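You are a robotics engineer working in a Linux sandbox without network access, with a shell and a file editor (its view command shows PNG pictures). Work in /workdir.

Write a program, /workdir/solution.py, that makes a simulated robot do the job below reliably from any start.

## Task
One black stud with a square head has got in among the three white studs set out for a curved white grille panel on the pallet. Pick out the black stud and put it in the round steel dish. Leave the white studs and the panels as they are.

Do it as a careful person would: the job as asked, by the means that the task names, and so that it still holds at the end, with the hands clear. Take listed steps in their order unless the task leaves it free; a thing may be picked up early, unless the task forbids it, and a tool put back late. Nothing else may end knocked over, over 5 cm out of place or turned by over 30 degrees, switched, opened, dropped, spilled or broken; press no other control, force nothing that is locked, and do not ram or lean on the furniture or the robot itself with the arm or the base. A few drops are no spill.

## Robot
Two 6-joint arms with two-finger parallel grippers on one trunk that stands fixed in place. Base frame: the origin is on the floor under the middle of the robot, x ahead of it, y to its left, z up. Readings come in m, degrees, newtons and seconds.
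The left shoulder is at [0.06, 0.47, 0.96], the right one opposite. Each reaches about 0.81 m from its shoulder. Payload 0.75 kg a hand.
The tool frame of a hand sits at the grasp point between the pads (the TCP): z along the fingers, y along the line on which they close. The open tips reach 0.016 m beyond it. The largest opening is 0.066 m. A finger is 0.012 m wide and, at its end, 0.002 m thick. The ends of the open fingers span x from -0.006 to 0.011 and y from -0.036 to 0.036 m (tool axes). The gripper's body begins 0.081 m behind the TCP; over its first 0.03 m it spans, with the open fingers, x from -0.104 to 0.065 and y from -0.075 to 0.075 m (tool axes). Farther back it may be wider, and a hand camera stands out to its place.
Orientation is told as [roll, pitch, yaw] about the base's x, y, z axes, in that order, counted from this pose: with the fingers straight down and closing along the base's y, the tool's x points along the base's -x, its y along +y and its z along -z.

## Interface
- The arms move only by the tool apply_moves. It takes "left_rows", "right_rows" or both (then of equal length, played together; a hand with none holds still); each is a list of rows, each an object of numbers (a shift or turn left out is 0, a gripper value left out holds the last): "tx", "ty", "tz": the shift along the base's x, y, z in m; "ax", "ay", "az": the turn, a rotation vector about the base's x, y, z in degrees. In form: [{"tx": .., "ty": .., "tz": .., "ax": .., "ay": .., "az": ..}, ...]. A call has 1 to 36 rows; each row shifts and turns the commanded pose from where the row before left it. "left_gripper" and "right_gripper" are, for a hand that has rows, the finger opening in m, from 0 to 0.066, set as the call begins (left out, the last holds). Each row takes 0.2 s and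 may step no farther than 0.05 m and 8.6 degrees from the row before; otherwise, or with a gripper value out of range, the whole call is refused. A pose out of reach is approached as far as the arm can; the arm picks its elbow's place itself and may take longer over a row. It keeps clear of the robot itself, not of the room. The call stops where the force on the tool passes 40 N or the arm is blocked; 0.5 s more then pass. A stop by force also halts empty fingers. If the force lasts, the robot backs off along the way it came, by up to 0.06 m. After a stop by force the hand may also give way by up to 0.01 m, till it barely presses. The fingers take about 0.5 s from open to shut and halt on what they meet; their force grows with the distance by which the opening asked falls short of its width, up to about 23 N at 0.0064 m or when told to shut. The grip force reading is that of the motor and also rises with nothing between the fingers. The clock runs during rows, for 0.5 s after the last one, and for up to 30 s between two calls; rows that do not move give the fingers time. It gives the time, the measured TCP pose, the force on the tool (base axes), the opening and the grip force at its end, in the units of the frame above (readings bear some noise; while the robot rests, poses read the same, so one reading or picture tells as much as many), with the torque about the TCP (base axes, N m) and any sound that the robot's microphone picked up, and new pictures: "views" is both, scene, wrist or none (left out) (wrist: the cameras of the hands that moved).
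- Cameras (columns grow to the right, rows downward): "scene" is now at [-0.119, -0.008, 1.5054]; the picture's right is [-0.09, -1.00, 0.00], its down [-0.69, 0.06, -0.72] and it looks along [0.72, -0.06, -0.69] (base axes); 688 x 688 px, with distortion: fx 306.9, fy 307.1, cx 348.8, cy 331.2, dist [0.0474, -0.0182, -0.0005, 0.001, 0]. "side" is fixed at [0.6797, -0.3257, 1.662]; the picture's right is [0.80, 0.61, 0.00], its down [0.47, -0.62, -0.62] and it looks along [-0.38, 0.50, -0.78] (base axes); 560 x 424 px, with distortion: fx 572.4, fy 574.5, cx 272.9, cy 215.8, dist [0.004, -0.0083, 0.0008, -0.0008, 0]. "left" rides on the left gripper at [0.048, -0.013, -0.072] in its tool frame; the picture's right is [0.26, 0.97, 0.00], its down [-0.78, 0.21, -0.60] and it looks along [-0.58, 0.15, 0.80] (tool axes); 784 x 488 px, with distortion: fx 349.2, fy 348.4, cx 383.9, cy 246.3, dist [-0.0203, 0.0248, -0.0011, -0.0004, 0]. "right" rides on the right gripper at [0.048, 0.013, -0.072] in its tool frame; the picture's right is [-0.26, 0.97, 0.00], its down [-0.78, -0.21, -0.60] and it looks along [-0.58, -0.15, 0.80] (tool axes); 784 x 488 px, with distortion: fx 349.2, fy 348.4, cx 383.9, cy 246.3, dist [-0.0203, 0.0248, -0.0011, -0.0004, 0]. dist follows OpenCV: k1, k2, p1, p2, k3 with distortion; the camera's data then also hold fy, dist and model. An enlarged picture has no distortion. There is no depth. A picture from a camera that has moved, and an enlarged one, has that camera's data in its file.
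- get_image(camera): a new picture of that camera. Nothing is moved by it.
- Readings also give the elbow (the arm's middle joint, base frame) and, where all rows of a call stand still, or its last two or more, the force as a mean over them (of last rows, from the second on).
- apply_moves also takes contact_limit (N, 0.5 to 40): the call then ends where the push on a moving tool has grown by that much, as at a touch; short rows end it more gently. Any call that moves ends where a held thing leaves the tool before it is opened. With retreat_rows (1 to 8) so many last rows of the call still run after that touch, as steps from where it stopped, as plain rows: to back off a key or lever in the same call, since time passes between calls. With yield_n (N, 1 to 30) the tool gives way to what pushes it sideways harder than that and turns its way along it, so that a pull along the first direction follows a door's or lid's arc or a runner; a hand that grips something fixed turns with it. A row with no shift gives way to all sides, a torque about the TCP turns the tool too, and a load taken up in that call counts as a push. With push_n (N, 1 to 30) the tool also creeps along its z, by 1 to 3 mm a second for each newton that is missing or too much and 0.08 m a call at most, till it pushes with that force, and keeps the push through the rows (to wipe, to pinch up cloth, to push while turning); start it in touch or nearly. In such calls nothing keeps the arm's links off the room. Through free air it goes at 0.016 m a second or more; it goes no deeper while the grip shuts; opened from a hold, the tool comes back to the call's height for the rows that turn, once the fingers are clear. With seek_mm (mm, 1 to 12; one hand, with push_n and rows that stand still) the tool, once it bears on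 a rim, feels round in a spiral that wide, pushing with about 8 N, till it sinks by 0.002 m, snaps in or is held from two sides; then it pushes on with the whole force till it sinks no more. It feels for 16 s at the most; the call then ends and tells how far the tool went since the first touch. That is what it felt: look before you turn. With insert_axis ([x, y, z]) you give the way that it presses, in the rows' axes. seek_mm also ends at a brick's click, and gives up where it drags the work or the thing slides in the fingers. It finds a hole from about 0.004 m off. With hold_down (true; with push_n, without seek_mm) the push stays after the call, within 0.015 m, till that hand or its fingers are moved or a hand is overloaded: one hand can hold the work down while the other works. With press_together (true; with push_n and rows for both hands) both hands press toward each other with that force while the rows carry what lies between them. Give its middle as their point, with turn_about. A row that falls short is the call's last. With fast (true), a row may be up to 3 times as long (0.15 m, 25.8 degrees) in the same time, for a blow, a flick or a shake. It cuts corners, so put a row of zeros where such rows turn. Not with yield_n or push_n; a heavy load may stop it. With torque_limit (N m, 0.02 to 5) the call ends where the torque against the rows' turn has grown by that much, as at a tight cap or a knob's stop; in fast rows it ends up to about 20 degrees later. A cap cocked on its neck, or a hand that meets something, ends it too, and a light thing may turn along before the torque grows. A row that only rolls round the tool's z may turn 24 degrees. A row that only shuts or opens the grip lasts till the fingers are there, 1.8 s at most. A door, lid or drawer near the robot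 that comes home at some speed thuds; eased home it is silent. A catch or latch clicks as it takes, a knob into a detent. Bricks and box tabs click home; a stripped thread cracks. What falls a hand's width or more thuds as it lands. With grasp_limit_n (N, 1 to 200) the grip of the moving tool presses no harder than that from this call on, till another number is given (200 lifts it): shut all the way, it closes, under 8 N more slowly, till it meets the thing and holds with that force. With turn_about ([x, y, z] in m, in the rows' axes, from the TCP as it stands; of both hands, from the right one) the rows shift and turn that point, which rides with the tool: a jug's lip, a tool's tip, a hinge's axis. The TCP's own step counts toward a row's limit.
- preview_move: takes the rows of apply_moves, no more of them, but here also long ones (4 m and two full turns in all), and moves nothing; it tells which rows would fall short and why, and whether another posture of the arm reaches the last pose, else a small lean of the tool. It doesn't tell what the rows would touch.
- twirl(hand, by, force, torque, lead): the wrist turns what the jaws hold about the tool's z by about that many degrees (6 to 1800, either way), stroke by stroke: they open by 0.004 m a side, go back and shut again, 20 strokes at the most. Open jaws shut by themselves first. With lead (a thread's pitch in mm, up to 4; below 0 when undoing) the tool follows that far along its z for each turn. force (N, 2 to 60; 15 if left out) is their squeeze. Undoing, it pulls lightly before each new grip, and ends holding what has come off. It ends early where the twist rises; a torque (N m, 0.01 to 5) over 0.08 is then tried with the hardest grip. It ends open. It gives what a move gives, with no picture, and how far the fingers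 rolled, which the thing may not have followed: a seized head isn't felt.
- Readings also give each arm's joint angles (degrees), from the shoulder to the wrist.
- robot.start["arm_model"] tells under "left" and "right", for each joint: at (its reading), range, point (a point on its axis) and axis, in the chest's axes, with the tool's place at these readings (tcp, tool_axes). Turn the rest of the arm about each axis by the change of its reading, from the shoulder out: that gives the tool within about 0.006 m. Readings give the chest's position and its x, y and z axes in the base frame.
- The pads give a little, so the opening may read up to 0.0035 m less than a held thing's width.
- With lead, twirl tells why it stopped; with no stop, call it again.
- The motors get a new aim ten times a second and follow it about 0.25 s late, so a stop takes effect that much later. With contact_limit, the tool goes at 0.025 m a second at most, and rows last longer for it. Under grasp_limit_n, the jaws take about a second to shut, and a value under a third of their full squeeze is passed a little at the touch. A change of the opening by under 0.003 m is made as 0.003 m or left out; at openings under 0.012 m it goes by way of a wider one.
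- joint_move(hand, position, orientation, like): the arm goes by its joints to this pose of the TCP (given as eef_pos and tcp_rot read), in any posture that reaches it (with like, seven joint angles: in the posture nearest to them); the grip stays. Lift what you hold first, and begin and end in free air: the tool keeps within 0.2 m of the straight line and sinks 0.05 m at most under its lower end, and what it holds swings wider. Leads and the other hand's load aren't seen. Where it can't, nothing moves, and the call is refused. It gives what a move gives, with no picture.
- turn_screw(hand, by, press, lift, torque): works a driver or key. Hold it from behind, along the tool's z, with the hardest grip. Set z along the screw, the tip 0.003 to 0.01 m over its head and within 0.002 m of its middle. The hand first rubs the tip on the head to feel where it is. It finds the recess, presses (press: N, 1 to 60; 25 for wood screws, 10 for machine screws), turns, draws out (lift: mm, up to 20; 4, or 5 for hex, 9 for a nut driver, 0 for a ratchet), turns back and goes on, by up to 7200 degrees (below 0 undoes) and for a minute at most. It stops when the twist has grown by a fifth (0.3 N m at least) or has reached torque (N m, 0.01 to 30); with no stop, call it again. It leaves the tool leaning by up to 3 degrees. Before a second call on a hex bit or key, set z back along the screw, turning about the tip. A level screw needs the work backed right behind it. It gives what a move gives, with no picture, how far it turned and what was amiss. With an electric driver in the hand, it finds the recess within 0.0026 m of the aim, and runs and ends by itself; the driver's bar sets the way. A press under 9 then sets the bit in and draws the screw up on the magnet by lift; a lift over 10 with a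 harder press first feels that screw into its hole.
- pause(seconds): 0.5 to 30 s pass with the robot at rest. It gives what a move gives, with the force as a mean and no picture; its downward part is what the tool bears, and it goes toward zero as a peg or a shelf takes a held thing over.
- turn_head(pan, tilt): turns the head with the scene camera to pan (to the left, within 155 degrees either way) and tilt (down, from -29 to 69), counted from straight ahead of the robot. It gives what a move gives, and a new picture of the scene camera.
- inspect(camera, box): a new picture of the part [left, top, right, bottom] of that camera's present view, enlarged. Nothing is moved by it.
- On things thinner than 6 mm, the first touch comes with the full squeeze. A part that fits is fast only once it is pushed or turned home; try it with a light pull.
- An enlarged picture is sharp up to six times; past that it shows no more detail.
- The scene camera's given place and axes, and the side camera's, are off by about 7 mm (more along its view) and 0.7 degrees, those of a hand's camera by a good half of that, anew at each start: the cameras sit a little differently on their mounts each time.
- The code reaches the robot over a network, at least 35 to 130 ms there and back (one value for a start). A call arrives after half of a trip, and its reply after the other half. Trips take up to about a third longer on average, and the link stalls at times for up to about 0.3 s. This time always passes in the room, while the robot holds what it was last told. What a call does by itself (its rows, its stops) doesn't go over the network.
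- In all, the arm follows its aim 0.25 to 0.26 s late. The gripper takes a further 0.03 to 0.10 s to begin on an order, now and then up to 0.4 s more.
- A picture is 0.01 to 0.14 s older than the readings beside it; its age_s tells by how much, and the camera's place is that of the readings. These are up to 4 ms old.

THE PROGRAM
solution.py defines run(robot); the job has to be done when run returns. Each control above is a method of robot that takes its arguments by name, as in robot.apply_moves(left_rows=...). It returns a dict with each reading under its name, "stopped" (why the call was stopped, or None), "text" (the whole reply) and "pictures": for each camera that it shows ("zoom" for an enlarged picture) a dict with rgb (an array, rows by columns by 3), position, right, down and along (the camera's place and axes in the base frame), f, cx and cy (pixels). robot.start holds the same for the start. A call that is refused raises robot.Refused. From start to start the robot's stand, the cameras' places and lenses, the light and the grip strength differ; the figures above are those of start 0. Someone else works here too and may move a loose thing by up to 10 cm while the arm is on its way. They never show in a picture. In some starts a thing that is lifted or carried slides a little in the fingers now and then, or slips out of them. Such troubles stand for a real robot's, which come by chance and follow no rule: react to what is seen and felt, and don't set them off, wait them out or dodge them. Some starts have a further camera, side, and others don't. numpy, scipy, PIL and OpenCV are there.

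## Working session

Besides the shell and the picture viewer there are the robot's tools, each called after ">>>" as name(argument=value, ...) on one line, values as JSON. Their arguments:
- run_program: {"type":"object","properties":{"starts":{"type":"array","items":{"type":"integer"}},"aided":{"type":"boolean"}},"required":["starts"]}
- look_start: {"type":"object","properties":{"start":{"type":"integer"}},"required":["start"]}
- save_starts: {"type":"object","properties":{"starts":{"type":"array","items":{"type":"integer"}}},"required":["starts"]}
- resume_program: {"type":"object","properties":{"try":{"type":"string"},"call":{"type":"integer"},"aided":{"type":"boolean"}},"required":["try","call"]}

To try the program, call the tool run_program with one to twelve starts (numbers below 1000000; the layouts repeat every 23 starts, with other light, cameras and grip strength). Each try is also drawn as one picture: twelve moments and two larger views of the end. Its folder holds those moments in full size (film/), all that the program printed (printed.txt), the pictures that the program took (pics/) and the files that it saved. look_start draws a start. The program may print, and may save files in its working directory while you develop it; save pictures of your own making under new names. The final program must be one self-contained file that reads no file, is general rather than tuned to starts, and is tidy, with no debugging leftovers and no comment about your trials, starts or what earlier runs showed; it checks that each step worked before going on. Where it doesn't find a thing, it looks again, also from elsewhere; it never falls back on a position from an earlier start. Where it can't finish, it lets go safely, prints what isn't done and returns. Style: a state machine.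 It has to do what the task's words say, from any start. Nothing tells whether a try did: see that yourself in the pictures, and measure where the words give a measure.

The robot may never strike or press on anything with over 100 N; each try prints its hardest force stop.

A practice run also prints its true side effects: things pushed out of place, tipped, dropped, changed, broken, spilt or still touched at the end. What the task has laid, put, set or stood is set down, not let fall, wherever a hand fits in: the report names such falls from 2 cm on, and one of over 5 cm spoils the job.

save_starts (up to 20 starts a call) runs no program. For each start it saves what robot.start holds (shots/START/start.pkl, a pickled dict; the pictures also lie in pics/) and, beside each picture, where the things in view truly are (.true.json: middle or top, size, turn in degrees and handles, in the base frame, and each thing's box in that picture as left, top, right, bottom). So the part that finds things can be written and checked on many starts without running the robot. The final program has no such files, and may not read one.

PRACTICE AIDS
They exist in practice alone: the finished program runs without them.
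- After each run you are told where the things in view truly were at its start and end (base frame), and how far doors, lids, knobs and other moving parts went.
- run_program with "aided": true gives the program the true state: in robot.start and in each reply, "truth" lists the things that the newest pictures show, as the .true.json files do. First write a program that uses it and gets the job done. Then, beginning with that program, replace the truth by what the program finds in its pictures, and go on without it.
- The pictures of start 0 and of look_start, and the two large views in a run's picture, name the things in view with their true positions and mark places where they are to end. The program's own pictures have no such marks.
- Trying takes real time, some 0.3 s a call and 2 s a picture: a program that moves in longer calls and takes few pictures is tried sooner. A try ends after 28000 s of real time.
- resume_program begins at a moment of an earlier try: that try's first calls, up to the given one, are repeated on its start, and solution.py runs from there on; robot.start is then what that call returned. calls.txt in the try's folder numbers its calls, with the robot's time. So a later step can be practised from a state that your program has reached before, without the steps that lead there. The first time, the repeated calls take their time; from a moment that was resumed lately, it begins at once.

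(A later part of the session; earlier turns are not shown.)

```bash
cd /workdir && cat mk.sh && wc -l src/*.py && cat src/1_head.py src/2_see.py
```

```text
cd /workdir; cat src/1_head.py src/2_see.py src/3_arm.py src/35_plan.py src/4_job.py > solution.py
if [ "$1" = final ]; then sed -i '/^ *vprint(/d' solution.py; else cat src/9_dev.py $1 >> solution.py; fi
   66 src/1_head.py
  366 src/2_see.py
   61 src/35_plan.py
  179 src/3_arm.py
  309 src/4_job.py
   36 src/9_dev.py
 1017 total
"""Pick the black stud off the grille panel and set it down in the steel dish.

The head camera finds the stud and the dish. The hand camera then guides the
fingers: the panel's holes tell how the hand truly stands over the panel, and
the fingers' outlines tell how the camera sits on the hand.

Lengths are in metres and angles in radians unless a name says otherwise.
"""
from collections import namedtuple
from itertools import product

import cv2
import numpy as np
from scipy import ndimage
from scipy.optimize import least_squares
from scipy.spatial.transform import Rotation

UP = np.array([0.0, 0.0, 1.0])

# The parts.
HOLE_RADIUS, HOLE_PITCH = 0.0072, 0.0253
STEM_RADIUS, BODY_HALF, CAP_HALF = 0.0062, 0.0093, 0.0084
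STEM_TOP, HEAD_MIDDLE, BODY_TOP, CAP_TOP = 0.012, 0.019, 0.0205, 0.029
DISH_RADIUS, DISH_FLOOR_RADIUS, DISH_DEPTH = 0.0735, 0.063, 0.039
RESTING_DEPTH = 0.027  # how far below the dish's rim a thing in it rests
PALLET_DEPTH = 0.04  # how far the pallet lies below the panel's face and the dish's rim

# A finger's outline in the tool frame, y counted outward from its pad:
# outer edge, the two corners of the tip, inner edge.
FINGER = 1e-3 * np.array([[16.1, 16.6, -20.0], [8.9, 0.45, 16.4],
                          [-1.2, 0.1, 15.55], [-19.2, 5.1, -35.0]])


def turn(rotvec):
    return Rotation.from_rotvec(rotvec).as_matrix()


def unit(v):
    return v / np.linalg.norm(v, axis=-1, keepdims=True)


def circle(count):
    angle = np.linspace(0, 2 * np.pi, count, endpoint=False)
    return np.c_[np.cos(angle), np.sin(angle), np.zeros(count)]


def grid(centre, reach, step):
    """Points of a level disc."""
    ticks = np.arange(-round(reach / step), round(reach / step) + 1) * step
    shifts = np.stack(np.meshgrid(ticks, ticks, [0.0]), -1).reshape(-1, 3)
    return centre + shifts[np.linalg.norm(shifts, axis=1) <= reach + 1e-9]


def ramp(values, low, high):
    return np.clip((values - low) / (high - low), 0, 1)


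def mean(shares):
    """The mean over rows; what can't be seen counts a little."""
    return np.nan_to_num(shares, nan=0.3).mean(-1)


def sample(image, pixels, outside=0.0):
    return ndimage.map_coordinates(image, [pixels[..., 1], pixels[..., 0]],
                                   order=1, cval=outside)


# ---------------------------------------------------------------- seeing

class View:
    """An undistorted grey picture with its camera's place and axes."""

    def __init__(self, picture):
        self.lens = np.array([[picture["f"], 0, picture["cx"]],
                              [0, picture.get("fy", picture["f"]), picture["cy"]],
                              [0, 0, 1.0]])
        grey = np.asarray(picture["rgb"], np.float32).mean(2)
        if picture.get("dist") is not None:
            grey = cv2.undistort(grey, self.lens, np.array(picture["dist"], float))
        self.grey = cv2.GaussianBlur(grey, (0, 0), 0.7)
        self.white = np.percentile(self.grey, 97)
        self.origin = np.array(picture["position"], float)
        self.axes = Rotation.from_matrix(
            np.c_[picture["right"], picture["down"], picture["along"]]).as_matrix()
        log = cv2.GaussianBlur(np.log(self.grey + 8), (0, 0), 1.2)
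        self.slopes = cv2.Sobel(log, -1, 1, 0) / 8, cv2.Sobel(log, -1, 0, 1) / 8

    def pixels(self, points):
        seen = (points - self.origin) @ (self.axes @ self.lens.T)
        return seen[..., :2] / np.maximum(seen[..., 2:], 1e-4)

    def rays(self, pixels):
        ones = np.ones_like(pixels[..., :1])
        return np.concatenate([pixels, ones], -1) @ (self.axes @ np.linalg.inv(self.lens)).T

    def onto_level(self, points, level):
        """Where the lines of sight to these points meet a level."""
        rays = points - self.origin
        return self.origin + rays * (level - self.origin[2]) / rays[..., 2:]

    def middle(self, level):
        """The point of this level in the middle of the picture."""
        return self.onto_level(self.origin + self.rays(np.array(self.grey.shape[::-1]) / 2), level)

    def tones(self, points):
        """The grey at these points as a share of white; NaN where they can't be seen."""
        return sample(self.grey, self.pixels(points), np.nan) / self.white

    def lightness(self, points):
        """The mean over rows of points: 0 for a stud's black, 1 for the panel's white."""
        return mean(ramp(self.tones(points), 0.25, 0.5))

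    def normals(self, points, tangents):
        """Where in the picture it goes across edges with these tangents."""
        along = unit(self.pixels(points + 1e-4 * unit(tangents)) - self.pixels(points) + 1e-9)
        return along[..., ::-1] * [1, -1]

    def edge(self, pixels, normals):
        """The strength of an edge with these normals at these pixels."""
        gx, gy = (sample(slope, pixels) for slope in self.slopes)
        across = np.abs(gx * normals[..., 0] + gy * normals[..., 1])
        along = np.abs(gx * normals[..., 1] - gy * normals[..., 0])
        return np.maximum(across - 2 * along, 0)


def find_holes(view):
    """Outlines of the dark ellipses in white surfaces."""
    white = (view.grey > 0.68 * view.white).astype(np.uint8)
    contours, tree = cv2.findContours(white, cv2.RETR_CCOMP, cv2.CHAIN_APPROX_NONE)
    ring, steps = circle(24)[:, :2], np.arange(-2.5, 2.51, 0.25)
    outlines = []
    for contour, links in zip(contours, tree[0] if contours else []):
        if links[3] < 0 or len(contour) < 24:
            continue
        centre, size, angle = cv2.fitEllipse(contour)
        half, axes = np.array(size) / 2, turn(np.radians(angle) * UP)[:2, :2]
        if not half.min() > 3.5:
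            continue
        radii = np.linalg.norm((contour[:, 0] - centre) @ axes / half, axis=1)
        if np.abs(radii - 1).max() > 0.08 + 1 / half.min():
            continue
        points, out = ring * half @ axes.T + centre, unit(ring / half @ axes.T)
        profiles = sample(view.grey, points[:, None] + out[:, None] * steps[:, None])
        weights = np.maximum(np.gradient(profiles, axis=1), 0) ** 4 + 1e-9
        outlines.append(points + out * (weights @ steps / weights.sum(1))[:, None])
    return np.array(outlines)


def circle_centres(outlines):
    mean = outlines.mean(1, keepdims=True)
    points = outlines - mean
    normal = points.transpose(0, 2, 1) @ points + 1e-15 * np.eye(2)
    moment = points.transpose(0, 2, 1) @ (points ** 2).sum(-1, keepdims=True)
    return mean[:, 0] + np.linalg.solve(normal, moment)[..., 0] / 2


Panel = namedtuple("Panel", "tilt drop holes")


def fit_panel(view, tilt_doubt):
    """The panel's face as the holes show it, or None.

    tilt is the turn that makes the camera's axes true, drop the camera's height
    over the face, holes the holes' middles as seen from the camera's place.
    """
    outlines = find_holes(view)
    if len(outlines) < 6:
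        return None
    sizes = np.sqrt([cv2.contourArea(o.astype(np.float32)) / np.pi for o in outlines])

    rays = view.rays(outlines)

    def flat(x):
        true = rays @ turn([x[0], x[1], 0]).T
        return true[..., :2] * x[2] / np.maximum(-true[..., 2:], 0.01)

    def misfit(x):
        points = flat(x)
        radii = np.linalg.norm(points - circle_centres(points)[:, None], axis=2)
        return (radii / HOLE_RADIUS - 1) * sizes[:, None]

    def errors(x, kept):
        return np.r_[np.arcsinh(2 * misfit(x)[kept]).ravel() / 2, x[:2] / tilt_doubt]

    x = np.array([0.0, 0.0, 1.0])
    x[2] = 1 / np.median(misfit(x).mean(1) / sizes + 1)
    kept = np.ones(len(outlines), bool)
    for _ in range(2):
        x = least_squares(errors, x, args=(kept,), x_scale=[0.01, 0.01, 0.001], max_nfev=40).x
        kept = np.sqrt((misfit(x) ** 2).mean(1)) < 0.5 + 0.03 * sizes
        if kept.sum() < 6:
            return None
    centres = circle_centres(flat(x)[kept])
    gaps = np.sort(np.linalg.norm(centres[:, None] - centres, axis=2), axis=1)[:, 1]
    gaps = gaps[np.abs(gaps / HOLE_PITCH - 1) < 0.12]
    if len(gaps) < 4 or np.hypot(x[0], x[1]) > np.radians(12):
        return None
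    holes = np.c_[centres, np.full(len(centres), -x[2])] * HOLE_PITCH / np.median(gaps)
    return Panel(turn([x[0], x[1], 0]), -holes[0, 2], holes)


def fit_fingers(view, tcp, tool, gap):
    """How far the hand camera sits from its told place, in the tool's axes.

    Gives the share of the fingers' outline that was found, and the shift.
    """
    points, tangents = [], []
    for side in (-1, 1):
        corners = (FINGER + [0, gap / 2, 0]) * [1, side, 1] @ tool.T
        for k, count, first, last in ((0, 12, 0.3, 0.97), (1, 6, 0.15, 0.85), (2, 12, 0.03, 0.7)):
            edge = corners[k + 1] - corners[k]
            points += [corners[k] + share * edge for share in np.linspace(first, last, count)]
            tangents += [edge] * count
    points = np.array(points)
    normals = view.normals(tcp + points, np.array(tangents))
    ticks = np.arange(-16, 17) * 1e-3
    shifts = np.stack(np.meshgrid(ticks, ticks, ticks), -1).reshape(-1, 3)
    shifts = shifts[np.linalg.norm(shifts, axis=1) < 0.017]
    strength = view.edge(view.pixels(tcp + points - shifts[:, None]), normals)
    votes = (strength / (strength + 0.02)).mean(1)

    def drawn(x):
        return view.pixels(tcp + (points - x[:3]) @ turn(x[3:]))

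    fits = []
    for _ in range(5):
        x = np.r_[shifts[votes.argmax()], 0, 0, 0]
        votes[np.linalg.norm(shifts - x[:3], axis=1) < 0.003] = 0
        for width in (5, 3, 2):
            steps = np.arange(-width, width + 0.01, 0.2)
            lines = drawn(x)[:, None] + normals[:, None] * steps[:, None]
            strength = view.edge(lines, normals[:, None])
            peak = strength.argmax(1)
            found = (peak > 0) & (peak < len(steps) - 1) & (strength.max(1) > 0.01)
            marks = lines[np.arange(len(peak)), peak]
            x = least_squares(
                lambda x: np.r_[((drawn(x) - marks) * normals).sum(1)[found] / 0.7, x / 0.0055],
                x, loss="soft_l1", x_scale=0.001, max_nfev=20).x
        miss = ((drawn(x) - marks) * normals).sum(1)
        fits.append(((found * np.exp(-miss ** 2 / 2)).mean(), x[:3] @ tool))
    return max(fits, key=lambda fit: fit[0])


def hide_fingers(view, tcp, tool, gap):
    """Keep the black fingers from passing for a stud."""
    for side in (-1, 1):
        corners = view.pixels(tcp + (FINGER + [0, gap / 2, 0]) * [1, side, 1] @ tool.T)
        cv2.fillConvexPoly(view.grey, np.int32(corners), np.nan)


def stud_solids():
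    """Corner points of the stem, the body and the cap, about the head's middle."""
    def square(half, z):
        return [[sx * a, sy * b, z] for sx in (-1, 1) for sy in (-1, 1)
                for a, b in ((half, half - 0.0007), (half - 0.0007, half))]

    stem = np.r_[circle(16) * STEM_RADIUS, circle(16) * STEM_RADIUS + STEM_TOP * UP]
    body = square(BODY_HALF, STEM_TOP) + square(BODY_HALF, BODY_TOP)
    cap = (square(CAP_HALF, BODY_TOP) + square(CAP_HALF, CAP_TOP - 0.002)
           + square(CAP_HALF - 0.0015, CAP_TOP))
    return [np.array(solid) - HEAD_MIDDLE * UP for solid in (stem, body, cap)]


STEM, BODY, CAP = stud_solids()

# The ways a stud can rest: its head's height, the parts that show, its poses
# (roll, tilt and yaw in degrees) and what a match loses for being a rare one.
Rest = namedtuple("Rest", "name height solids poses handicap")
WHOLE, YAWS = (STEM, BODY, CAP), np.arange(0, 360, 22.5)
STANDING = Rest("standing", HEAD_MIDDLE, WHOLE, list(product([0], [0], YAWS[:4])), 0)
LYING = Rest("lying", BODY_HALF, WHOLE, list(product([0], [90], YAWS)), 0)
UPSIDE_DOWN = Rest("upside down", CAP_TOP - HEAD_MIDDLE, WHOLE, list(product([0], [180], YAWS[:4])), 0)
IN_A_HOLE = Rest("in a hole", HEAD_MIDDLE - STEM_TOP, (BODY, CAP), STANDING.poses, 0)
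TILTED = Rest("tilted", 0.0105, WHOLE, list(product(YAWS[:4], range(55, 160, 20), YAWS)), 0.15)

Stud = namedtuple("Stud", "score head rest pose")


def posed_solids(rest, pose):
    axes = Rotation.from_euler("zyz", pose, degrees=True).as_matrix()
    return [solid @ axes.T for solid in rest.solids]


def facing(view, point):
    """Two directions across the line of sight to a point, and that line."""
    sight = unit(point - view.origin)
    across = unit(np.cross(sight, UP + 1e-6))
    return np.array([across, np.cross(sight, across), sight])


def silhouette(view, head, solids, margin):
    """Offsets from a stud's head to points just inside the outline of these solids,
    just outside it, and all over it, on a plane that faces the camera."""
    scale, half = 4000, 110
    frame = facing(view, head)
    mask = np.zeros((2 * half, 2 * half), np.uint8)
    for solid in solids:
        seen = solid @ frame.T
        flat = seen[:, :2] / (1 + seen[:, 2:] / np.linalg.norm(head - view.origin))
        cv2.fillConvexPoly(mask, cv2.convexHull(np.int32(np.round(flat * scale) + half)), 1)
    line = max(cv2.findContours(mask, cv2.RETR_EXTERNAL, cv2.CHAIN_APPROX_NONE)[0], key=len)[:, 0]
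    picks = np.linspace(0, len(line), 48, endpoint=False).astype(int)
    outward = unit((line[(picks + 5) % len(line)] - line[picks - 5])[:, ::-1] * [-1, 1])
    depth = cv2.distanceTransform(mask, cv2.DIST_L2, 5) / scale
    filling = np.argwhere(depth[::14, ::14] > margin)[:, ::-1] * 14
    parts = line[picks] - margin * scale * outward, line[picks] + margin * scale * outward, filling
    return [(cells - half) / scale @ frame[:2] for cells in parts]


def best_match(view, heads, rest, poses, margin):
    """The place and pose among these at which a black stud fits the picture best."""
    studs = []
    for pose in poses:
        offsets = silhouette(view, heads.mean(0), posed_solids(rest, pose), margin)
        inner, outer, filling = (view.tones(heads[:, None] + part) for part in offsets)
        contrast = np.log((outer + 0.03) / (inner + 0.03))
        outline = mean(ramp(contrast, 0.15, 0.8) + 0.4 * ramp(-contrast, 0.15, 0.8))
        too_light = 1.5 * mean(ramp(inner, 0.3, 0.55)) + 3 * mean(ramp(filling, 0.3, 0.55))
        girth = np.linalg.norm(np.diff(offsets[1], axis=0), axis=1).sum()
        scores = (outline - too_light) * girth / 0.1 - rest.handicap
        studs.append(Stud(scores.max(), heads[scores.argmax()], rest, np.array(pose)))
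    return max(studs, key=lambda stud: stud.score)


def refine(view, stud, plane, reach):
    """Shift a match within a plane, and turn it, till it fits best."""
    for span, step, twist, margin in ((reach, 0.001, 8, 0.001), (0.0012, 0.0003, 3, 0.0005)):
        for axis in np.eye(3)[::-1][:3 if stud.rest is TILTED else 1]:
            heads = stud.head + grid(np.zeros(3), span, step) @ plane
            poses = stud.pose + twist * np.arange(-2, 3)[:, None] * axis
            stud, span = best_match(view, heads, stud.rest, poses, margin), min(span, 0.003)
    return best_match(view, stud.head[None], stud.rest, [stud.pose], 0.001)


def find_again(view, stud, reach):
    """The best match for a stud that was seen from elsewhere."""
    heads = grid(stud.head, reach, 0.0015)
    poses = stud.pose + np.arange(-30, 31, 15)[:, None] * UP
    return refine(view, best_match(view, heads, stud.rest, poses, 0.0015), np.eye(3), 0.004)


def over_panel(points, holes):
    """Which of the points lie over the panel that has these holes."""
    gaps = np.linalg.norm(points[:, None, :2] - holes[:, :2], axis=2)
    hulls = [cv2.convexHull(np.float32(holes[row < 0.07, :2])) if (row < 0.07).sum() > 2 else None
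             for row in gaps]
    return np.array([hull is not None and cv2.pointPolygonTest(hull, point[:2].tolist(), True) > -0.014
                     for hull, point in zip(hulls, points)], bool)


def find_stud(view, near, reach, allowed=None):
    """The best match for an all-black stud that rests on the level of near, or None."""
    core = 0.0055 * np.r_[np.eye(3), -np.eye(3)]
    around = 0.019 * circle(12) @ facing(view, near)
    rough = []
    for rest in (STANDING, LYING, UPSIDE_DOWN, IN_A_HOLE):
        heads = grid(near + rest.height * UP, reach, 0.002)
        inner, outer = (mean(view.tones(heads[:, None] + part)) for part in (core, around))
        heads = heads[(inner < 0.3) & (outer > 1.5 * inner)]
        if allowed:
            heads = heads[allowed(heads)]
        tiles = np.unique(np.round((heads - near) / 0.03), axis=0, return_inverse=True)[1].ravel()
        rough += ranked(best_match(view, heads[tiles == tile], rest, rest.poses, 0.0015)
                        for tile in np.unique(tiles))[:3]
    if not rough:
        return None
    best = ranked(refine(view, stud, np.eye(3), 0.004) for stud in rough)[0]
    heads = grid(view.onto_level(best.head, near[2] + TILTED.height), 0.009, 0.0015)
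    rough = ranked(best_match(view, heads, TILTED, [pose], 0.0015) for pose in TILTED.poses)[:6]
    return ranked([best] + [refine(view, stud, np.eye(3), 0.003) for stud in rough])[0]


def ranked(studs):
    return sorted(studs, key=lambda stud: -stud.score)


def find_white_studs(view, near, reach):
    """The feet of the studs with a white cap over a black body and stem."""
    right, _, sight = facing(view, near)
    axes = 1e-3 * np.array([-unit(sight * [1, 1, 0]), right, UP])
    cap = np.array([(x, y, z) for x, z in ((0, 29), (8, 26)) for y in (-5, 0, 5)]) @ axes
    black = np.array([(9, y, z) for y in (-7, 0, 7) for z in (14, 18)]
                     + [(6, y, z) for y in (-3, 3) for z in (2, 5)]) @ axes
    face = np.array([(4, -9, 0), (4, 9, 0), (8, -7, 0), (8, 7, 0), (10, 0, 0)]) @ axes
    feet = grid(near, reach, 0.0015)
    scores = (view.lightness(feet[:, None] + cap) + view.lightness(feet[:, None] + face)
              - 3 * view.lightness(feet[:, None] + black))
    found = []
    while scores.max() > 1.2:
        found.append(feet[scores.argmax()])
        scores[np.linalg.norm(feet - found[-1], axis=1) < 0.016] = 0
    return np.reshape(found, (-1, 3))


def find_dish(view, near, reach):
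    """The score and the middle of the best match for the dish's rim on the level of near."""
    spokes = circle(72)
    far = spokes @ unit((near - view.origin) * [1, 1, 0]) > 0.2
    offsets = np.r_[spokes * DISH_RADIUS, spokes[far] * DISH_FLOOR_RADIUS - DISH_DEPTH * UP]
    tangents = np.cross(UP, np.r_[spokes, spokes[far]])
    for span, step, slack in ((reach, 0.004, (-0.002, 0, 0.002)), (0.005, 0.001, (-0.001, 0, 0.001))):
        middles = grid(near, span, step)
        points = middles[:, None] + offsets
        normals = view.normals(points, tangents)
        strength = np.max([view.edge(view.pixels(points + s * np.cross(tangents, UP)), normals)
                           for s in slack], axis=0)
        scores = (strength / (strength + 0.02)).mean(1)
        near = middles[scores.argmax()]
    return scores.max(), near



def stud_in_dish(view, dish):
    """Whether a patch of a stud's size in the dish is far darker than the steel round it."""
    heads = grid(dish + (BODY_HALF - RESTING_DEPTH) * UP, DISH_FLOOR_RADIUS - BODY_HALF, 0.002)
    core, ring = (view.tones(heads[:, None] + shape @ facing(view, dish))
                  for shape in (grid(np.zeros(3), 0.006, 0.003), 0.021 * circle(24)))
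    vprint("  in dish", np.nanmin(np.percentile(core, 80, axis=1) / np.percentile(ring, 30, axis=1)))
    return np.any(np.percentile(core, 80, axis=1) < 0.55 * np.percentile(ring, 30, axis=1))


def darkened(before, now, near, reach):
    """The spots on the level of near that have darkened most between two pictures."""
    spots = grid(near, reach, 0.003)
    patches = spots[:, None] + grid(np.zeros(3), 0.006, 0.003) @ facing(now, near)
    shares = (now.tones(patches).mean(1) + 0.02) / (before.tones(patches).mean(1) + 0.02)
    shares = np.nan_to_num(shares, nan=1.0)
    found = []
    while shares.min() < 0.7 and len(found) < 4:
        found.append(spots[shares.argmin()])
        shares[np.linalg.norm(spots - found[-1], axis=1) < 0.03] = 1
    return found
```

```bash
cd /workdir && cat src/3_arm.py src/35_plan.py
```

```text
# ---------------------------------------------------------------- moving

WAIST, SHOULDER, ELBOW, ROLL, PITCH, TWIST = range(6)
REAL_JOINTS = [0, 1, 3, 4, 5, 6]
TOOL_DOWN = np.diag([-1.0, 1.0, -1.0])
GRIP_PLACE = np.array([0.003, 0.0, 0.006])  # where in the tool frame the stud's head is held
PARKED = np.radians([10, -10, 45, 0, 100, 0])
STEEPEST = np.radians(92)
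ELBOW_SHARE = 0.3  # how much of the shoulder's turn the elbow follows
SINKING = np.array([0, 1, ELBOW_SHARE, 0, 0, 0]) / 0.8  # turns that lower the hand, per metre


class Setback(Exception):
    """A step did not work."""


def heading_of(tool):
    """The level direction in which the fingers lean."""
    return unit(np.cross(tool[:, 1], UP))


def steepness(tool):
    """How far the fingers point below the level."""
    return np.arctan2(-tool[2, 2], tool[:, 2] @ heading_of(tool))


class Arm:
    """One arm, moved by its joints so that their sag and friction can be allowed for."""

    def __init__(self, robot, hand):
        self.robot, self.hand = robot, hand
        model, chest = robot.start["arm_model"][hand], np.array(robot.start["chest position"])
        self.zero = np.radians(model["at"])[REAL_JOINTS]
        self.pivots = np.array(model["point"])[REAL_JOINTS] + chest
        self.hinges = unit(np.array(model["axis"])[REAL_JOINTS])
        self.home = (model["tcp"] + chest,
                     Rotation.from_matrix(np.transpose(model["tool_axes"])).as_matrix())
        # The elbow stays bent and the wrist never flips.
        self.limits = np.radians(model["range"])[REAL_JOINTS]
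        self.limits[[ELBOW, ROLL, PITCH], 0] = np.radians([20, -80, 12])
        self.limits[ROLL, 1] = np.radians(80)
        # Command less reading after a move each way; kept up to date as the arm works.
        self.lag = {"down": np.radians([0, -0.5, -0.5, 0, -0.2, 0]),
                    "up": np.radians([0, -3.0, -0.3, 0, -0.4, 0])}
        self.way = "up"
        self.tilt = np.eye(3)  # the turn from the tool's axes as read to the true ones
        self.shut = False
        self.read(robot.start)
        self.command = self.angles

    def pose(self, angles):
        tcp, tool = self.home
        turns = turn(self.hinges * (angles - self.zero)[:, None])
        for rotation, pivot in zip(turns[::-1], self.pivots[::-1]):
            tcp, tool = pivot + rotation @ (tcp - pivot), rotation @ tool
        return tcp, tool

    def true_pose(self, angles):
        tcp, tool = self.pose(angles)
        return tcp, self.tilt @ tool

    def read(self, reply):
        """Take in the readings; the angles come from the pose, which is told more finely."""
        self.tcp = np.array(reply[self.hand + "_eef_pos"])
        self.tool = Rotation.from_euler(
            "xyz", reply[self.hand + "_tcp_rot"], degrees=True).as_matrix() @ TOOL_DOWN
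        self.gap = reply[self.hand + "_finger_gap"]
        told = np.radians(reply[self.hand + "_joint angles"])[REAL_JOINTS]

        def errors(angles):
            tcp, tool = self.pose(angles)
            return np.r_[(tcp - self.tcp) / 0.2, (tool - self.tool).ravel(), (angles - told) / 5]

        self.angles = least_squares(errors, told, method="lm").x

    def holds(self):
        return self.shut and self.gap > 0.008

    def grip_point(self):
        return self.tcp + self.tilt @ self.tool @ GRIP_PLACE

    def bearing(self, point):
        return unit((point - self.pivots[SHOULDER]) * [1, 1, 0])

    def angles_for(self, point, heading, elbow=None):
        """Angles that put the grip place at a point, or None if it is out of reach.

        The fingers close level and lean toward the heading. The elbow takes the given
        angle, or else follows the shoulder; it bends more where the point is near.
        """
        def solve(last_condition):
            def errors(angles):
                tcp, tool = self.true_pose(angles)
                return np.r_[(tcp + tool @ GRIP_PLACE - point) / 0.2,
                             tool[:, 1] - np.cross(UP, heading), last_condition(angles, tool)]

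            fit = least_squares(errors, np.radians([40, 45, 35, 0, 70, 0]),
                                bounds=self.limits.T, max_nfev=40)
            return fit.x if np.abs(fit.fun).max() < 0.002 else None

        def elbow_error(angles, _):
            following = self.angles[ELBOW] + ELBOW_SHARE * (angles - self.angles)[SHOULDER]
            return angles[ELBOW] - (elbow or following)

        angles = solve(elbow_error)
        if angles is None or steepness(self.true_pose(angles)[1]) > STEEPEST:
            angles = solve(lambda _, tool: steepness(tool) - STEEPEST)
        return angles

    def go_to(self, point, heading, elbow=None):
        angles = self.angles_for(point, heading, elbow)
        if angles is None:
            raise Setback("the place is out of reach")
        self.move(angles)

    def move(self, goal, learn=True):
        """Go to these angles.

        Near full stretch, the friction of a shoulder and an elbow that turn against
        each other reads as a large force. So they take turns, the raising one first.
        """
        step = (goal - self.angles)[[SHOULDER, ELBOW]]
        if step.min() < -0.04 and step.max() > 0.04:
            via = self.angles.copy()
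            via[[SHOULDER, ELBOW]] += np.minimum(step, 0)
            self.way = "up"
            self.drive(via + self.lag["up"])
            step = np.maximum(step, 0)
        sinking = step @ [1, 0.6]
        if abs(sinking) > 0.004:
            self.way = "down" if sinking > 0 else "up"
        self.drive(goal + self.lag[self.way])
        lag = self.command - self.angles
        if learn and np.abs(lag - self.lag[self.way]).max() < np.radians(2.5):
            self.lag[self.way] = lag

    def rise(self, height):
        self.move(self.angles - height * SINKING)

    def touch_down(self, depth):
        """Go on sinking in small steps till the hand is held up; tells whether it was."""
        def lag():
            return self.tcp[2] - self.pose(self.command)[0][2]

        free = lag()
        for _ in range(round(depth / 0.005)):
            self.drive(self.command + 0.005 * SINKING)
            if lag() > free + 0.006:
                self.drive(self.command - 0.005 * SINKING)
                return True
        return False

    def park(self):
        """Go to the side, out of the head camera's way."""
        if np.abs(self.angles - PARKED).max() > 0.1:
            self.move(PARKED, learn=False)

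    def drive(self, command):
        tcp, tool = self.pose(command)
        orientation = Rotation.from_matrix(tool @ TOOL_DOWN).as_euler("xyz", degrees=True)
        reply = self.robot.joint_move(hand=self.hand, position=tcp.tolist(),
                                      orientation=orientation.tolist(),
                                      like=np.insert(np.degrees(command), 2, 0).tolist())
        self.command = command
        self.finish(reply)

    def set_fingers(self, opening):
        self.shut = opening == 0
        self.finish(self.robot.apply_moves(**{self.hand + "_rows": [{"tz": 0.0}] * 3,
                                              self.hand + "_gripper": float(opening)}))

    def finish(self, reply):
        self.read(reply)
        if reply["stopped"]:
            raise Setback(reply["stopped"])
        if self.shut and not self.holds():
            raise Setback("the fingers hold nothing")


# ---------------------------------------------------------------- choosing a grip

REACH_ELBOW, GRIP_ELBOW = np.radians([27, 30])
LOWEST_GRIP = 0.0135  # the grip place's height at which the fingertips just clear the ground
FINGER_ROOM = 0.007
FINGER_BACK = 1e-3 * np.array([[4, 2, 16], [12, 9, 0], [16, 17, -20], [-15, 15, -20]])
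CAMERA_EDGE = 1e-3 * np.array([[65, -25, -76], [65, 0, -76], [65, 25, -76]])

Grip = namedtuple("Grip", "cost arm heading steep shift opening")


def posts(tops, radius):
    """Obstacles as upright posts: the middle of the top, and the radius."""
    return np.c_[tops, np.full(len(tops), radius)]


def clearance(points, obstacles):
    """The least distance from the points to the posts; below 0 inside one."""
    gaps = points[:, None] - obstacles[:, :3]
    aside, above = np.linalg.norm(gaps[..., :2], axis=2) - obstacles[:, 3], gaps[..., 2]
    outside = np.hypot(np.maximum(aside, 0), np.maximum(above, 0))
    return np.where(outside > 0, outside, np.maximum(aside, above)).min(initial=1.0)


def rate_grip(arm, swing, stud, obstacles):
    """The grip that comes in so many degrees off the arm's own line, or None."""
    heading = turn(np.radians(swing) * UP) @ arm.bearing(stud.head)
    across = np.cross(UP, heading)
    extent = np.concatenate(posed_solids(stud.rest, stud.pose)) @ across
    shift = across * (extent.min() + extent.max()) / 2 + UP * max(LOWEST_GRIP - stud.rest.height, 0)
    opening = np.ptp(extent) + 2 * FINGER_ROOM
    angles = arm.angles_for(stud.head + shift, heading, GRIP_ELBOW)
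    if angles is None:
        return None
    tcp, tool = arm.true_pose(angles)
    steep = steepness(tool)
    finger = FINGER_BACK + [0, opening / 2, 0]
    raised = obstacles[obstacles[:, 2] > stud.head[2] - stud.rest.height + 0.005]
    finger_room = clearance(tcp + np.r_[finger, finger * [1, -1, 1]] @ tool.T, raised)
    camera_room = clearance(tcp + CAMERA_EDGE @ tool.T, obstacles)
    if steep < np.radians(15) or camera_room < -0.004:
        return None
    skew = abs((np.degrees(np.arctan2(heading[1], heading[0])) - stud.pose[2] + 90) % 180 - 90)
    if stud.rest in (LYING, TILTED):
        cost = min((skew / 15) ** 2, 4 + ((90 - skew) / 15) ** 2)
    else:
        cost = (min(skew, 90 - skew) / 45) ** 2
    cost += (max(45 - np.degrees(steep), 0) / 10) ** 2 + (swing / 80) ** 2
    cost += (max(0.012 - finger_room, 0) / 0.004) ** 2 + (max(0.008 - camera_room, 0) / 0.004) ** 2
    return Grip(cost, arm, heading, steep, shift, opening)


def choose_grip(arms, stud, obstacles):
    """The best way to take the stud: steep, square to it and clear of the obstacles."""
    grips = [grip for arm, swing in product(arms, range(-50, 51, 10))
             if (grip := rate_grip(arm, swing, stud, obstacles))]
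    if not grips:
        raise Setback("no hand can get at the stud")
    return min(grips, key=lambda grip: grip.cost)
```

```bash
cd /workdir && cat src/4_job.py src/9_dev.py; cat st.py
```

```text
# ---------------------------------------------------------------- the cameras

CLOSE, MEDIUM, WIDE = 57, 100, 150  # half sides of the head camera's enlargements, in pixels


def enlarge(robot, camera, whole, pixel, half):
    size = np.array(whole.grey.shape[::-1])
    middle = np.clip(pixel, half, size - half)
    box = np.r_[middle - half, middle + half].astype(int).tolist()
    return View(robot.inspect(camera=camera, box=box)["pictures"]["zoom"])


class HeadCamera:
    """The scene camera. Its places are good to a centimetre or two."""

    def __init__(self, robot):
        self.robot = robot
        self.tilt, self.level, self.whole = np.eye(3), None, None

    def aim(self, pan, tilt):
        self.whole = View(self.robot.turn_head(pan=pan, tilt=tilt)["pictures"]["scene"])

    def look(self, half, point=None):
        """A picture enlarged round a point, or else round the middle of the view."""
        pixel = self.whole.lens[:2, 2] if point is None else self.whole.pixels(point)
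        view = enlarge(self.robot, "scene", self.whole, pixel, half)
        view.axes = self.tilt @ view.axes
        return view

    def look_at_panel(self):
        """A close picture, and the panel's holes in it or None."""
        view = self.look(CLOSE)
        panel = fit_panel(view, 0.003)
        if not panel:
            return view, None
        if self.level is None:
            self.tilt, self.level = panel.tilt, view.origin[2] - panel.drop
            view.axes = panel.tilt @ view.axes
        return view, view.onto_level(view.origin + panel.holes, self.level)


class HandCamera:
    """A hand's camera. It tells places as they truly lie from the TCP's reading."""

    def __init__(self, robot, arm):
        self.robot, self.arm = robot, arm
        self.shifts, self.level = [], None

    def look(self, point, with_panel=True):
        """A picture enlarged round a point; the panel in it gives its level and the hand's tilt."""
        arm = self.arm
        whole = View(self.robot.get_image(camera=arm.hand)["pictures"][arm.hand])
        share, shift = fit_fingers(whole, arm.tcp, arm.tool, arm.gap)
        if share > 0.5:
            self.shifts.append(shift)
        shift = np.median(self.shifts, axis=0) if self.shifts else np.zeros(3)
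        view = enlarge(self.robot, arm.hand, whole, whole.pixels(point), 170)
        panel = with_panel and (fit_panel(view, 0.1) or fit_panel(whole, 0.1))
        if panel:
            arm.tilt = panel.tilt
        view.axes = arm.tilt @ view.axes
        view.origin = arm.tcp + arm.tilt @ (view.origin + arm.tool @ shift - arm.tcp)
        if panel:
            self.level = view.origin[2] - panel.drop
        vprint("  look", len(self.shifts), shift * 1e3, panel and len(panel.holes), np.degrees(Rotation.from_matrix(arm.tilt).as_rotvec()), self.level)
        hide_fingers(view, arm.tcp, arm.tilt @ arm.tool, arm.gap)
        return view


# ---------------------------------------------------------------- the job

HEAD_POSES = ((0, 37), (0, 44), (14, 39), (-14, 39), (0, 30), (28, 42), (-28, 42))  # degrees
STAND_OFFS = (0.095, 0.055, 0.028)
GRIP_TOLERANCE = np.array([0.004, 0.003, 0.004])  # in the tool's axes
CARRY_HEIGHT = 0.05
STUD_FOUND, STUD_TRACKED, DISH_FOUND = 0.42, 0.22, 0.44  # the least scores of a match
MOST_SETBACKS = 8


class Job:
    """The state machine. Each state is a method that returns the next state."""

    def __init__(self, robot):
        self.robot = robot
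        self.arms = [Arm(robot, hand) for hand in ("left", "right")]
        self.head = HeadCamera(robot)
        self.cameras = {arm: HandCamera(robot, arm) for arm in self.arms}
        self.setbacks = 0
        self.first_view = None
        self.dish = None  # the middle of its rim, as the head sees it
        self.offset = np.zeros(3)  # a place as the hand sees it, less as the head sees it
        self.stud = self.obstacles = None  # as the hand sees them
        self.depth = 0.0  # how far below the panel's face the stud rests
        self.arm = self.camera = self.grip = None

    def run(self):
        state = self.clear_view
        while state:
            vprint("STATE", state.__name__)
            try:
                state = state()
            except (Setback, self.robot.Refused) as trouble:
                print(f"Setback in {state.__name__}: {trouble}")
                vprint(f"SETBACK {state.__name__}: {trouble}")
                state = self.recover

    # Steps that the states share.

    def plan(self, arms):
        self.grip = choose_grip(arms, self.stud, self.obstacles)
        self.arm, self.camera = self.grip.arm, self.cameras[self.grip.arm]
        vprint("  plan", self.arm.hand, self.grip.cost, np.degrees(np.arctan2(*self.grip.heading[1::-1])), np.degrees(self.grip.steep), self.grip.opening)
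        if abs(self.grip.opening - self.arm.gap) > 0.003:
            self.arm.set_fingers(self.grip.opening)

    def stand_off(self, distance, elbow=None):
        """Go so far from the grip, on a steep line behind and above it."""
        slope = max(self.grip.steep, np.radians(50))
        away = np.sin(slope) * UP - np.cos(slope) * self.grip.heading
        self.arm.go_to(self.stud.head + self.grip.shift + distance * away, self.grip.heading, elbow)

    def shift_places(self, shift):
        self.offset = self.offset + shift
        self.stud = self.stud._replace(head=self.stud.head + shift)
        self.obstacles = self.obstacles + np.r_[shift, 0]

    def follow(self, view, head, plane):
        self.stud = refine(view, self.stud._replace(head=head), plane, 0.012)
        vprint("  follow", self.stud, (self.stud.head + self.grip.shift - self.arm.grip_point()) @ self.arm.tilt @ self.arm.tool * 1e3)
        if self.stud.score < STUD_TRACKED:
            raise Setback("the stud is no longer where it was")

    def dish_has_moved(self):
        """Look at the dish again, and keep its place up to date."""
        score, dish = find_dish(self.head.look(MEDIUM, self.dish), self.dish, 0.13)
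        vprint("  head dish", score, dish)
        if score < DISH_FOUND or np.linalg.norm(dish - self.dish) < 0.012:
            return False
        self.dish = dish
        return True

    def travel(self, goal, heading):
        """Carry the stud in short moves, so that its way does not sag."""
        start, first = self.arm.grip_point(), heading_of(self.arm.tool)
        count = int(np.linalg.norm(goal - start) / 0.07) + 1
        for share in np.arange(1, count + 1) / count:
            self.arm.go_to(start + share * (goal - start), unit(first + share * (heading - first)))

    def note_stud(self, stud, depth, view, holes):
        """Take a find of the head camera over, with what stands round it."""
        vprint("  studs", stud)
        if not stud or stud.score < STUD_FOUND:
            return False
        white_studs = find_white_studs(view, np.r_[stud.head[:2], self.head.level], 0.12)
        obstacles = np.r_[posts(white_studs + CAP_TOP * UP, 0.012), posts(holes, 0.018),
                          posts(self.dish + DISH_RADIUS * circle(48), 0.003)]
        self.stud, self.depth = stud._replace(head=stud.head + self.offset), depth
        self.obstacles = obstacles + np.r_[self.offset, 0]
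        return True

    # The states.

    def clear_view(self):
        """Let go, and take both hands out of the way."""
        if self.arm:
            if self.arm.shut:
                self.arm.set_fingers(self.grip.opening)
            self.arm.rise(0.1)
            self.arm = None
        for arm in self.arms:
            arm.park()
        return self.find_dish

    def find_dish(self):
        """Find the dish. The job is done once the stud is seen in it."""
        for pose in HEAD_POSES:
            self.head.aim(*pose)
            if self.head.level is None and self.head.look_at_panel()[1] is None:
                continue
            view = self.head.look(WIDE)
            self.first_view = self.first_view or view
            score, self.dish = find_dish(view, view.middle(self.head.level), 0.45)
            vprint("  dish", score, self.dish)
            if score < DISH_FOUND:
                continue
            if stud_in_dish(self.head.look(CLOSE, self.dish), self.dish):
                return self.end("Done: the black stud is in the dish.")
            if self.setbacks >= MOST_SETBACKS:
                return self.end("Not done: the black stud is not in the dish, after many attempts.")
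            return self.search_panel
        return self.end("Not done: the dish was not found.")

    def search_panel(self):
        for pose in HEAD_POSES:
            self.head.aim(*pose)
            view, holes = self.head.look_at_panel()
            if holes is None:
                continue
            stud = find_stud(view, view.middle(self.head.level), 0.3,
                             lambda points: over_panel(points, holes))
            if self.note_stud(stud, 0.0, view, holes):
                return self.reach
        return self.search_pallet

    def search_pallet(self):
        """Look for a fallen stud where the pallet has darkened since the first picture."""
        self.head.aim(*HEAD_POSES[0])
        view, holes = self.head.look_at_panel()
        pallet = self.dish - PALLET_DEPTH * UP
        spots = darkened(self.first_view, self.head.look(WIDE), pallet + BODY_HALF * UP, 0.3)
        for spot in spots if holes is not None else []:
            stud = find_stud(self.head.look(CLOSE, spot), spot - BODY_HALF * UP, 0.02)
            if self.note_stud(stud, PALLET_DEPTH, view, holes):
                return self.reach
        return self.end("Not done: the black stud was not found, and is not in the dish.")

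    def reach(self):
        self.plan(self.arms)
        self.stand_off(STAND_OFFS[0], REACH_ELBOW)
        return self.sight

    def sight(self):
        """Find the stud with the hand camera; failing that, once more from a better place."""
        for last in (False, True):
            view = self.camera.look(self.stud.head)
            if self.camera.level is not None:
                ground = self.camera.level - self.depth
                self.shift_places((ground + self.stud.rest.height - self.stud.head[2]) * UP)
                stud = find_again(view, self.stud, 0.035)
                vprint("  sight", stud)
                if stud.score > STUD_FOUND:
                    self.shift_places(stud.head - self.stud.head)
                    self.stud = stud
                    self.plan([self.arm])
                    return self.approach
            if not last:
                self.stand_off(0.8 * STAND_OFFS[0])
        raise Setback("the hand camera does not see the stud")

    def approach(self):
        for distance in STAND_OFFS[1:]:
            self.stand_off(distance)
            view = self.camera.look(self.stud.head)
            height = self.camera.level - self.depth + self.stud.rest.height
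            self.follow(view, np.r_[self.stud.head[:2], height], np.eye(3))
        return self.align

    def align(self):
        """Move on till the hand camera shows the stud's head between the pads."""
        for _ in range(6):
            self.stand_off(0.0)
            view = self.camera.look(self.stud.head, with_panel=False)
            self.follow(view, self.stud.head, facing(view, self.stud.head))
            miss = self.stud.head + self.grip.shift - self.arm.grip_point()
            if np.all(np.abs(miss @ self.arm.tilt @ self.arm.tool) < GRIP_TOLERANCE):
                return self.take
        raise Setback("the fingers do not settle round the stud")

    def take(self):
        """From here on, each move of the arm checks that the stud is still held."""
        self.arm.set_fingers(0.0)
        return self.lift

    def lift(self):
        self.arm.rise(max(self.camera.level + CARRY_HEIGHT - self.arm.grip_point()[2], 0) + 0.003)
        return self.carry

    def carry(self):
        self.dish_has_moved()
        goal = self.dish + self.offset + CARRY_HEIGHT * UP
        self.travel(goal, self.arm.bearing(goal))
        if self.dish_has_moved():
            raise Setback("the dish has moved")
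        return self.lower

    def lower(self):
        rim = self.dish + self.offset
        self.arm.go_to(rim + (0.032 - RESTING_DEPTH) * UP, self.arm.bearing(rim))
        if not self.arm.touch_down(0.06) or self.arm.grip_point()[2] > rim[2] + 0.004:
            raise Setback("the dish's floor was not felt")
        if self.dish_has_moved():
            raise Setback("the dish has moved")
        return self.clear_view

    def recover(self):
        self.setbacks += 1
        if self.setbacks > MOST_SETBACKS + 3:
            return self.end("Not done: the arm does not move as told.")
        if not (self.arm and self.arm.holds()) or self.setbacks > MOST_SETBACKS + 1:
            return self.clear_view
        return self.lift if self.setbacks < MOST_SETBACKS else self.put_back

    def put_back(self):
        """Set the stud down where it was taken, before giving up."""
        self.lift()
        self.travel(np.r_[self.stud.head[:2], self.camera.level + CARRY_HEIGHT], self.grip.heading)
        self.stand_off(0.012)
        self.arm.touch_down(0.03)
        return self.clear_view

    @staticmethod
    def end(message):
        print(message)


def run(robot):
    Job(robot).run()


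# ---- dev logging
import pickle as _pk, traceback as _tb, builtins as _bi
_out = open('verbose.txt', 'w')
def vprint(*a):
    a = [round(float(x), 4) if isinstance(x, float) else x for x in a]
    _bi.print(*a, file=_out, flush=True)
np.set_printoptions(precision=4, suppress=True, linewidth=200)
Rest.__repr__ = lambda s: s.name
Stud.__repr__ = lambda s: f'<{s.score:.2f} {s.head} {s.rest.name} {s.pose}>'
class _Log:
    def __init__(s, r):
        s._r = r; s.start = r.start; s.Refused = r.Refused; s.log = []
    def __getattr__(s, n):
        f = getattr(s._r, n)
        def g(**k):
            r = f(**k)
            rec = dict(r); rec['pictures'] = {c: {a: (cv2.imencode('.png', np.asarray(b))[1] if a == 'rgb' else b) for a, b in p.items()} for c, p in r.get('pictures', {}).items()}
            s.log.append((n, k, rec))
            h = k.get('hand') or next((h for h in ('left', 'right') if h + '_rows' in k), None)
            if h:
                vprint('   ', len(s.log), n[:5], h[0], 't', r['t'], r[h + '_eef_pos'], r[h + '_joint angles'], 'F', round(float(np.linalg.norm(r[h + '_contact_force']))), 'gap', r[h + '_finger_gap'], r['stopped'] or '')
            tr = [(t['name'][:6], t['centre'], t.get('tilt'), t.get('yaw')) for t in r.get('truth', [])[:2]]
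            if tr and tr != s.__dict__.get('tr'):
                vprint('      truth', tr); s.tr = tr
            return r
        return g
_run = run
def run(robot):
    r = _Log(robot)
    try:
        _run(r)
    except Exception:
        print(_tb.format_exc())
    _pk.dump(r.log, open('log.pkl', 'wb'))
import sys,glob,re
short=lambda s:str([round(float(x)) for x in s.strip("[]").split()]).replace(" ","")
for d in sorted(glob.glob('runs/'+sys.argv[1]+'_*'),key=lambda d:int(d.split('start')[1])):
    L=open(d+'/verbose.txt').read().splitlines()
    F=[int(m.group(1)) for l in L if (m:=re.search(r' F (\d+)',l))]
    o=[]
    n=0;st=None
    for l in L:
        if l.startswith('STATE'):st=l[6:]
        if st=='align' and 'follow' in l: n+=1;last=l[l.rindex('['):]
        if st=='take' and 'apply' in l:o.append(f"al{n}{short(last)} g{l.split('gap')[1].strip()}");n=0
        if 'SETBACK' in l:o.append('!'+l[8:70])
        if 'plan' in l and st=='sight':p=l.split();o.append(f'{p[1][0]}{float(p[3]):.0f}')
        if 'hand dish' in l:o.append('hd%.2f'%float(l.split()[2]))
        if 'head dish' in l:o.append('sd%.2f'%float(l.split()[2]))
        if 'in dish' in l:o.append('in%.2f'%float(l.split()[2]))
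    print(d[5:],'F',max(F),*o)
```

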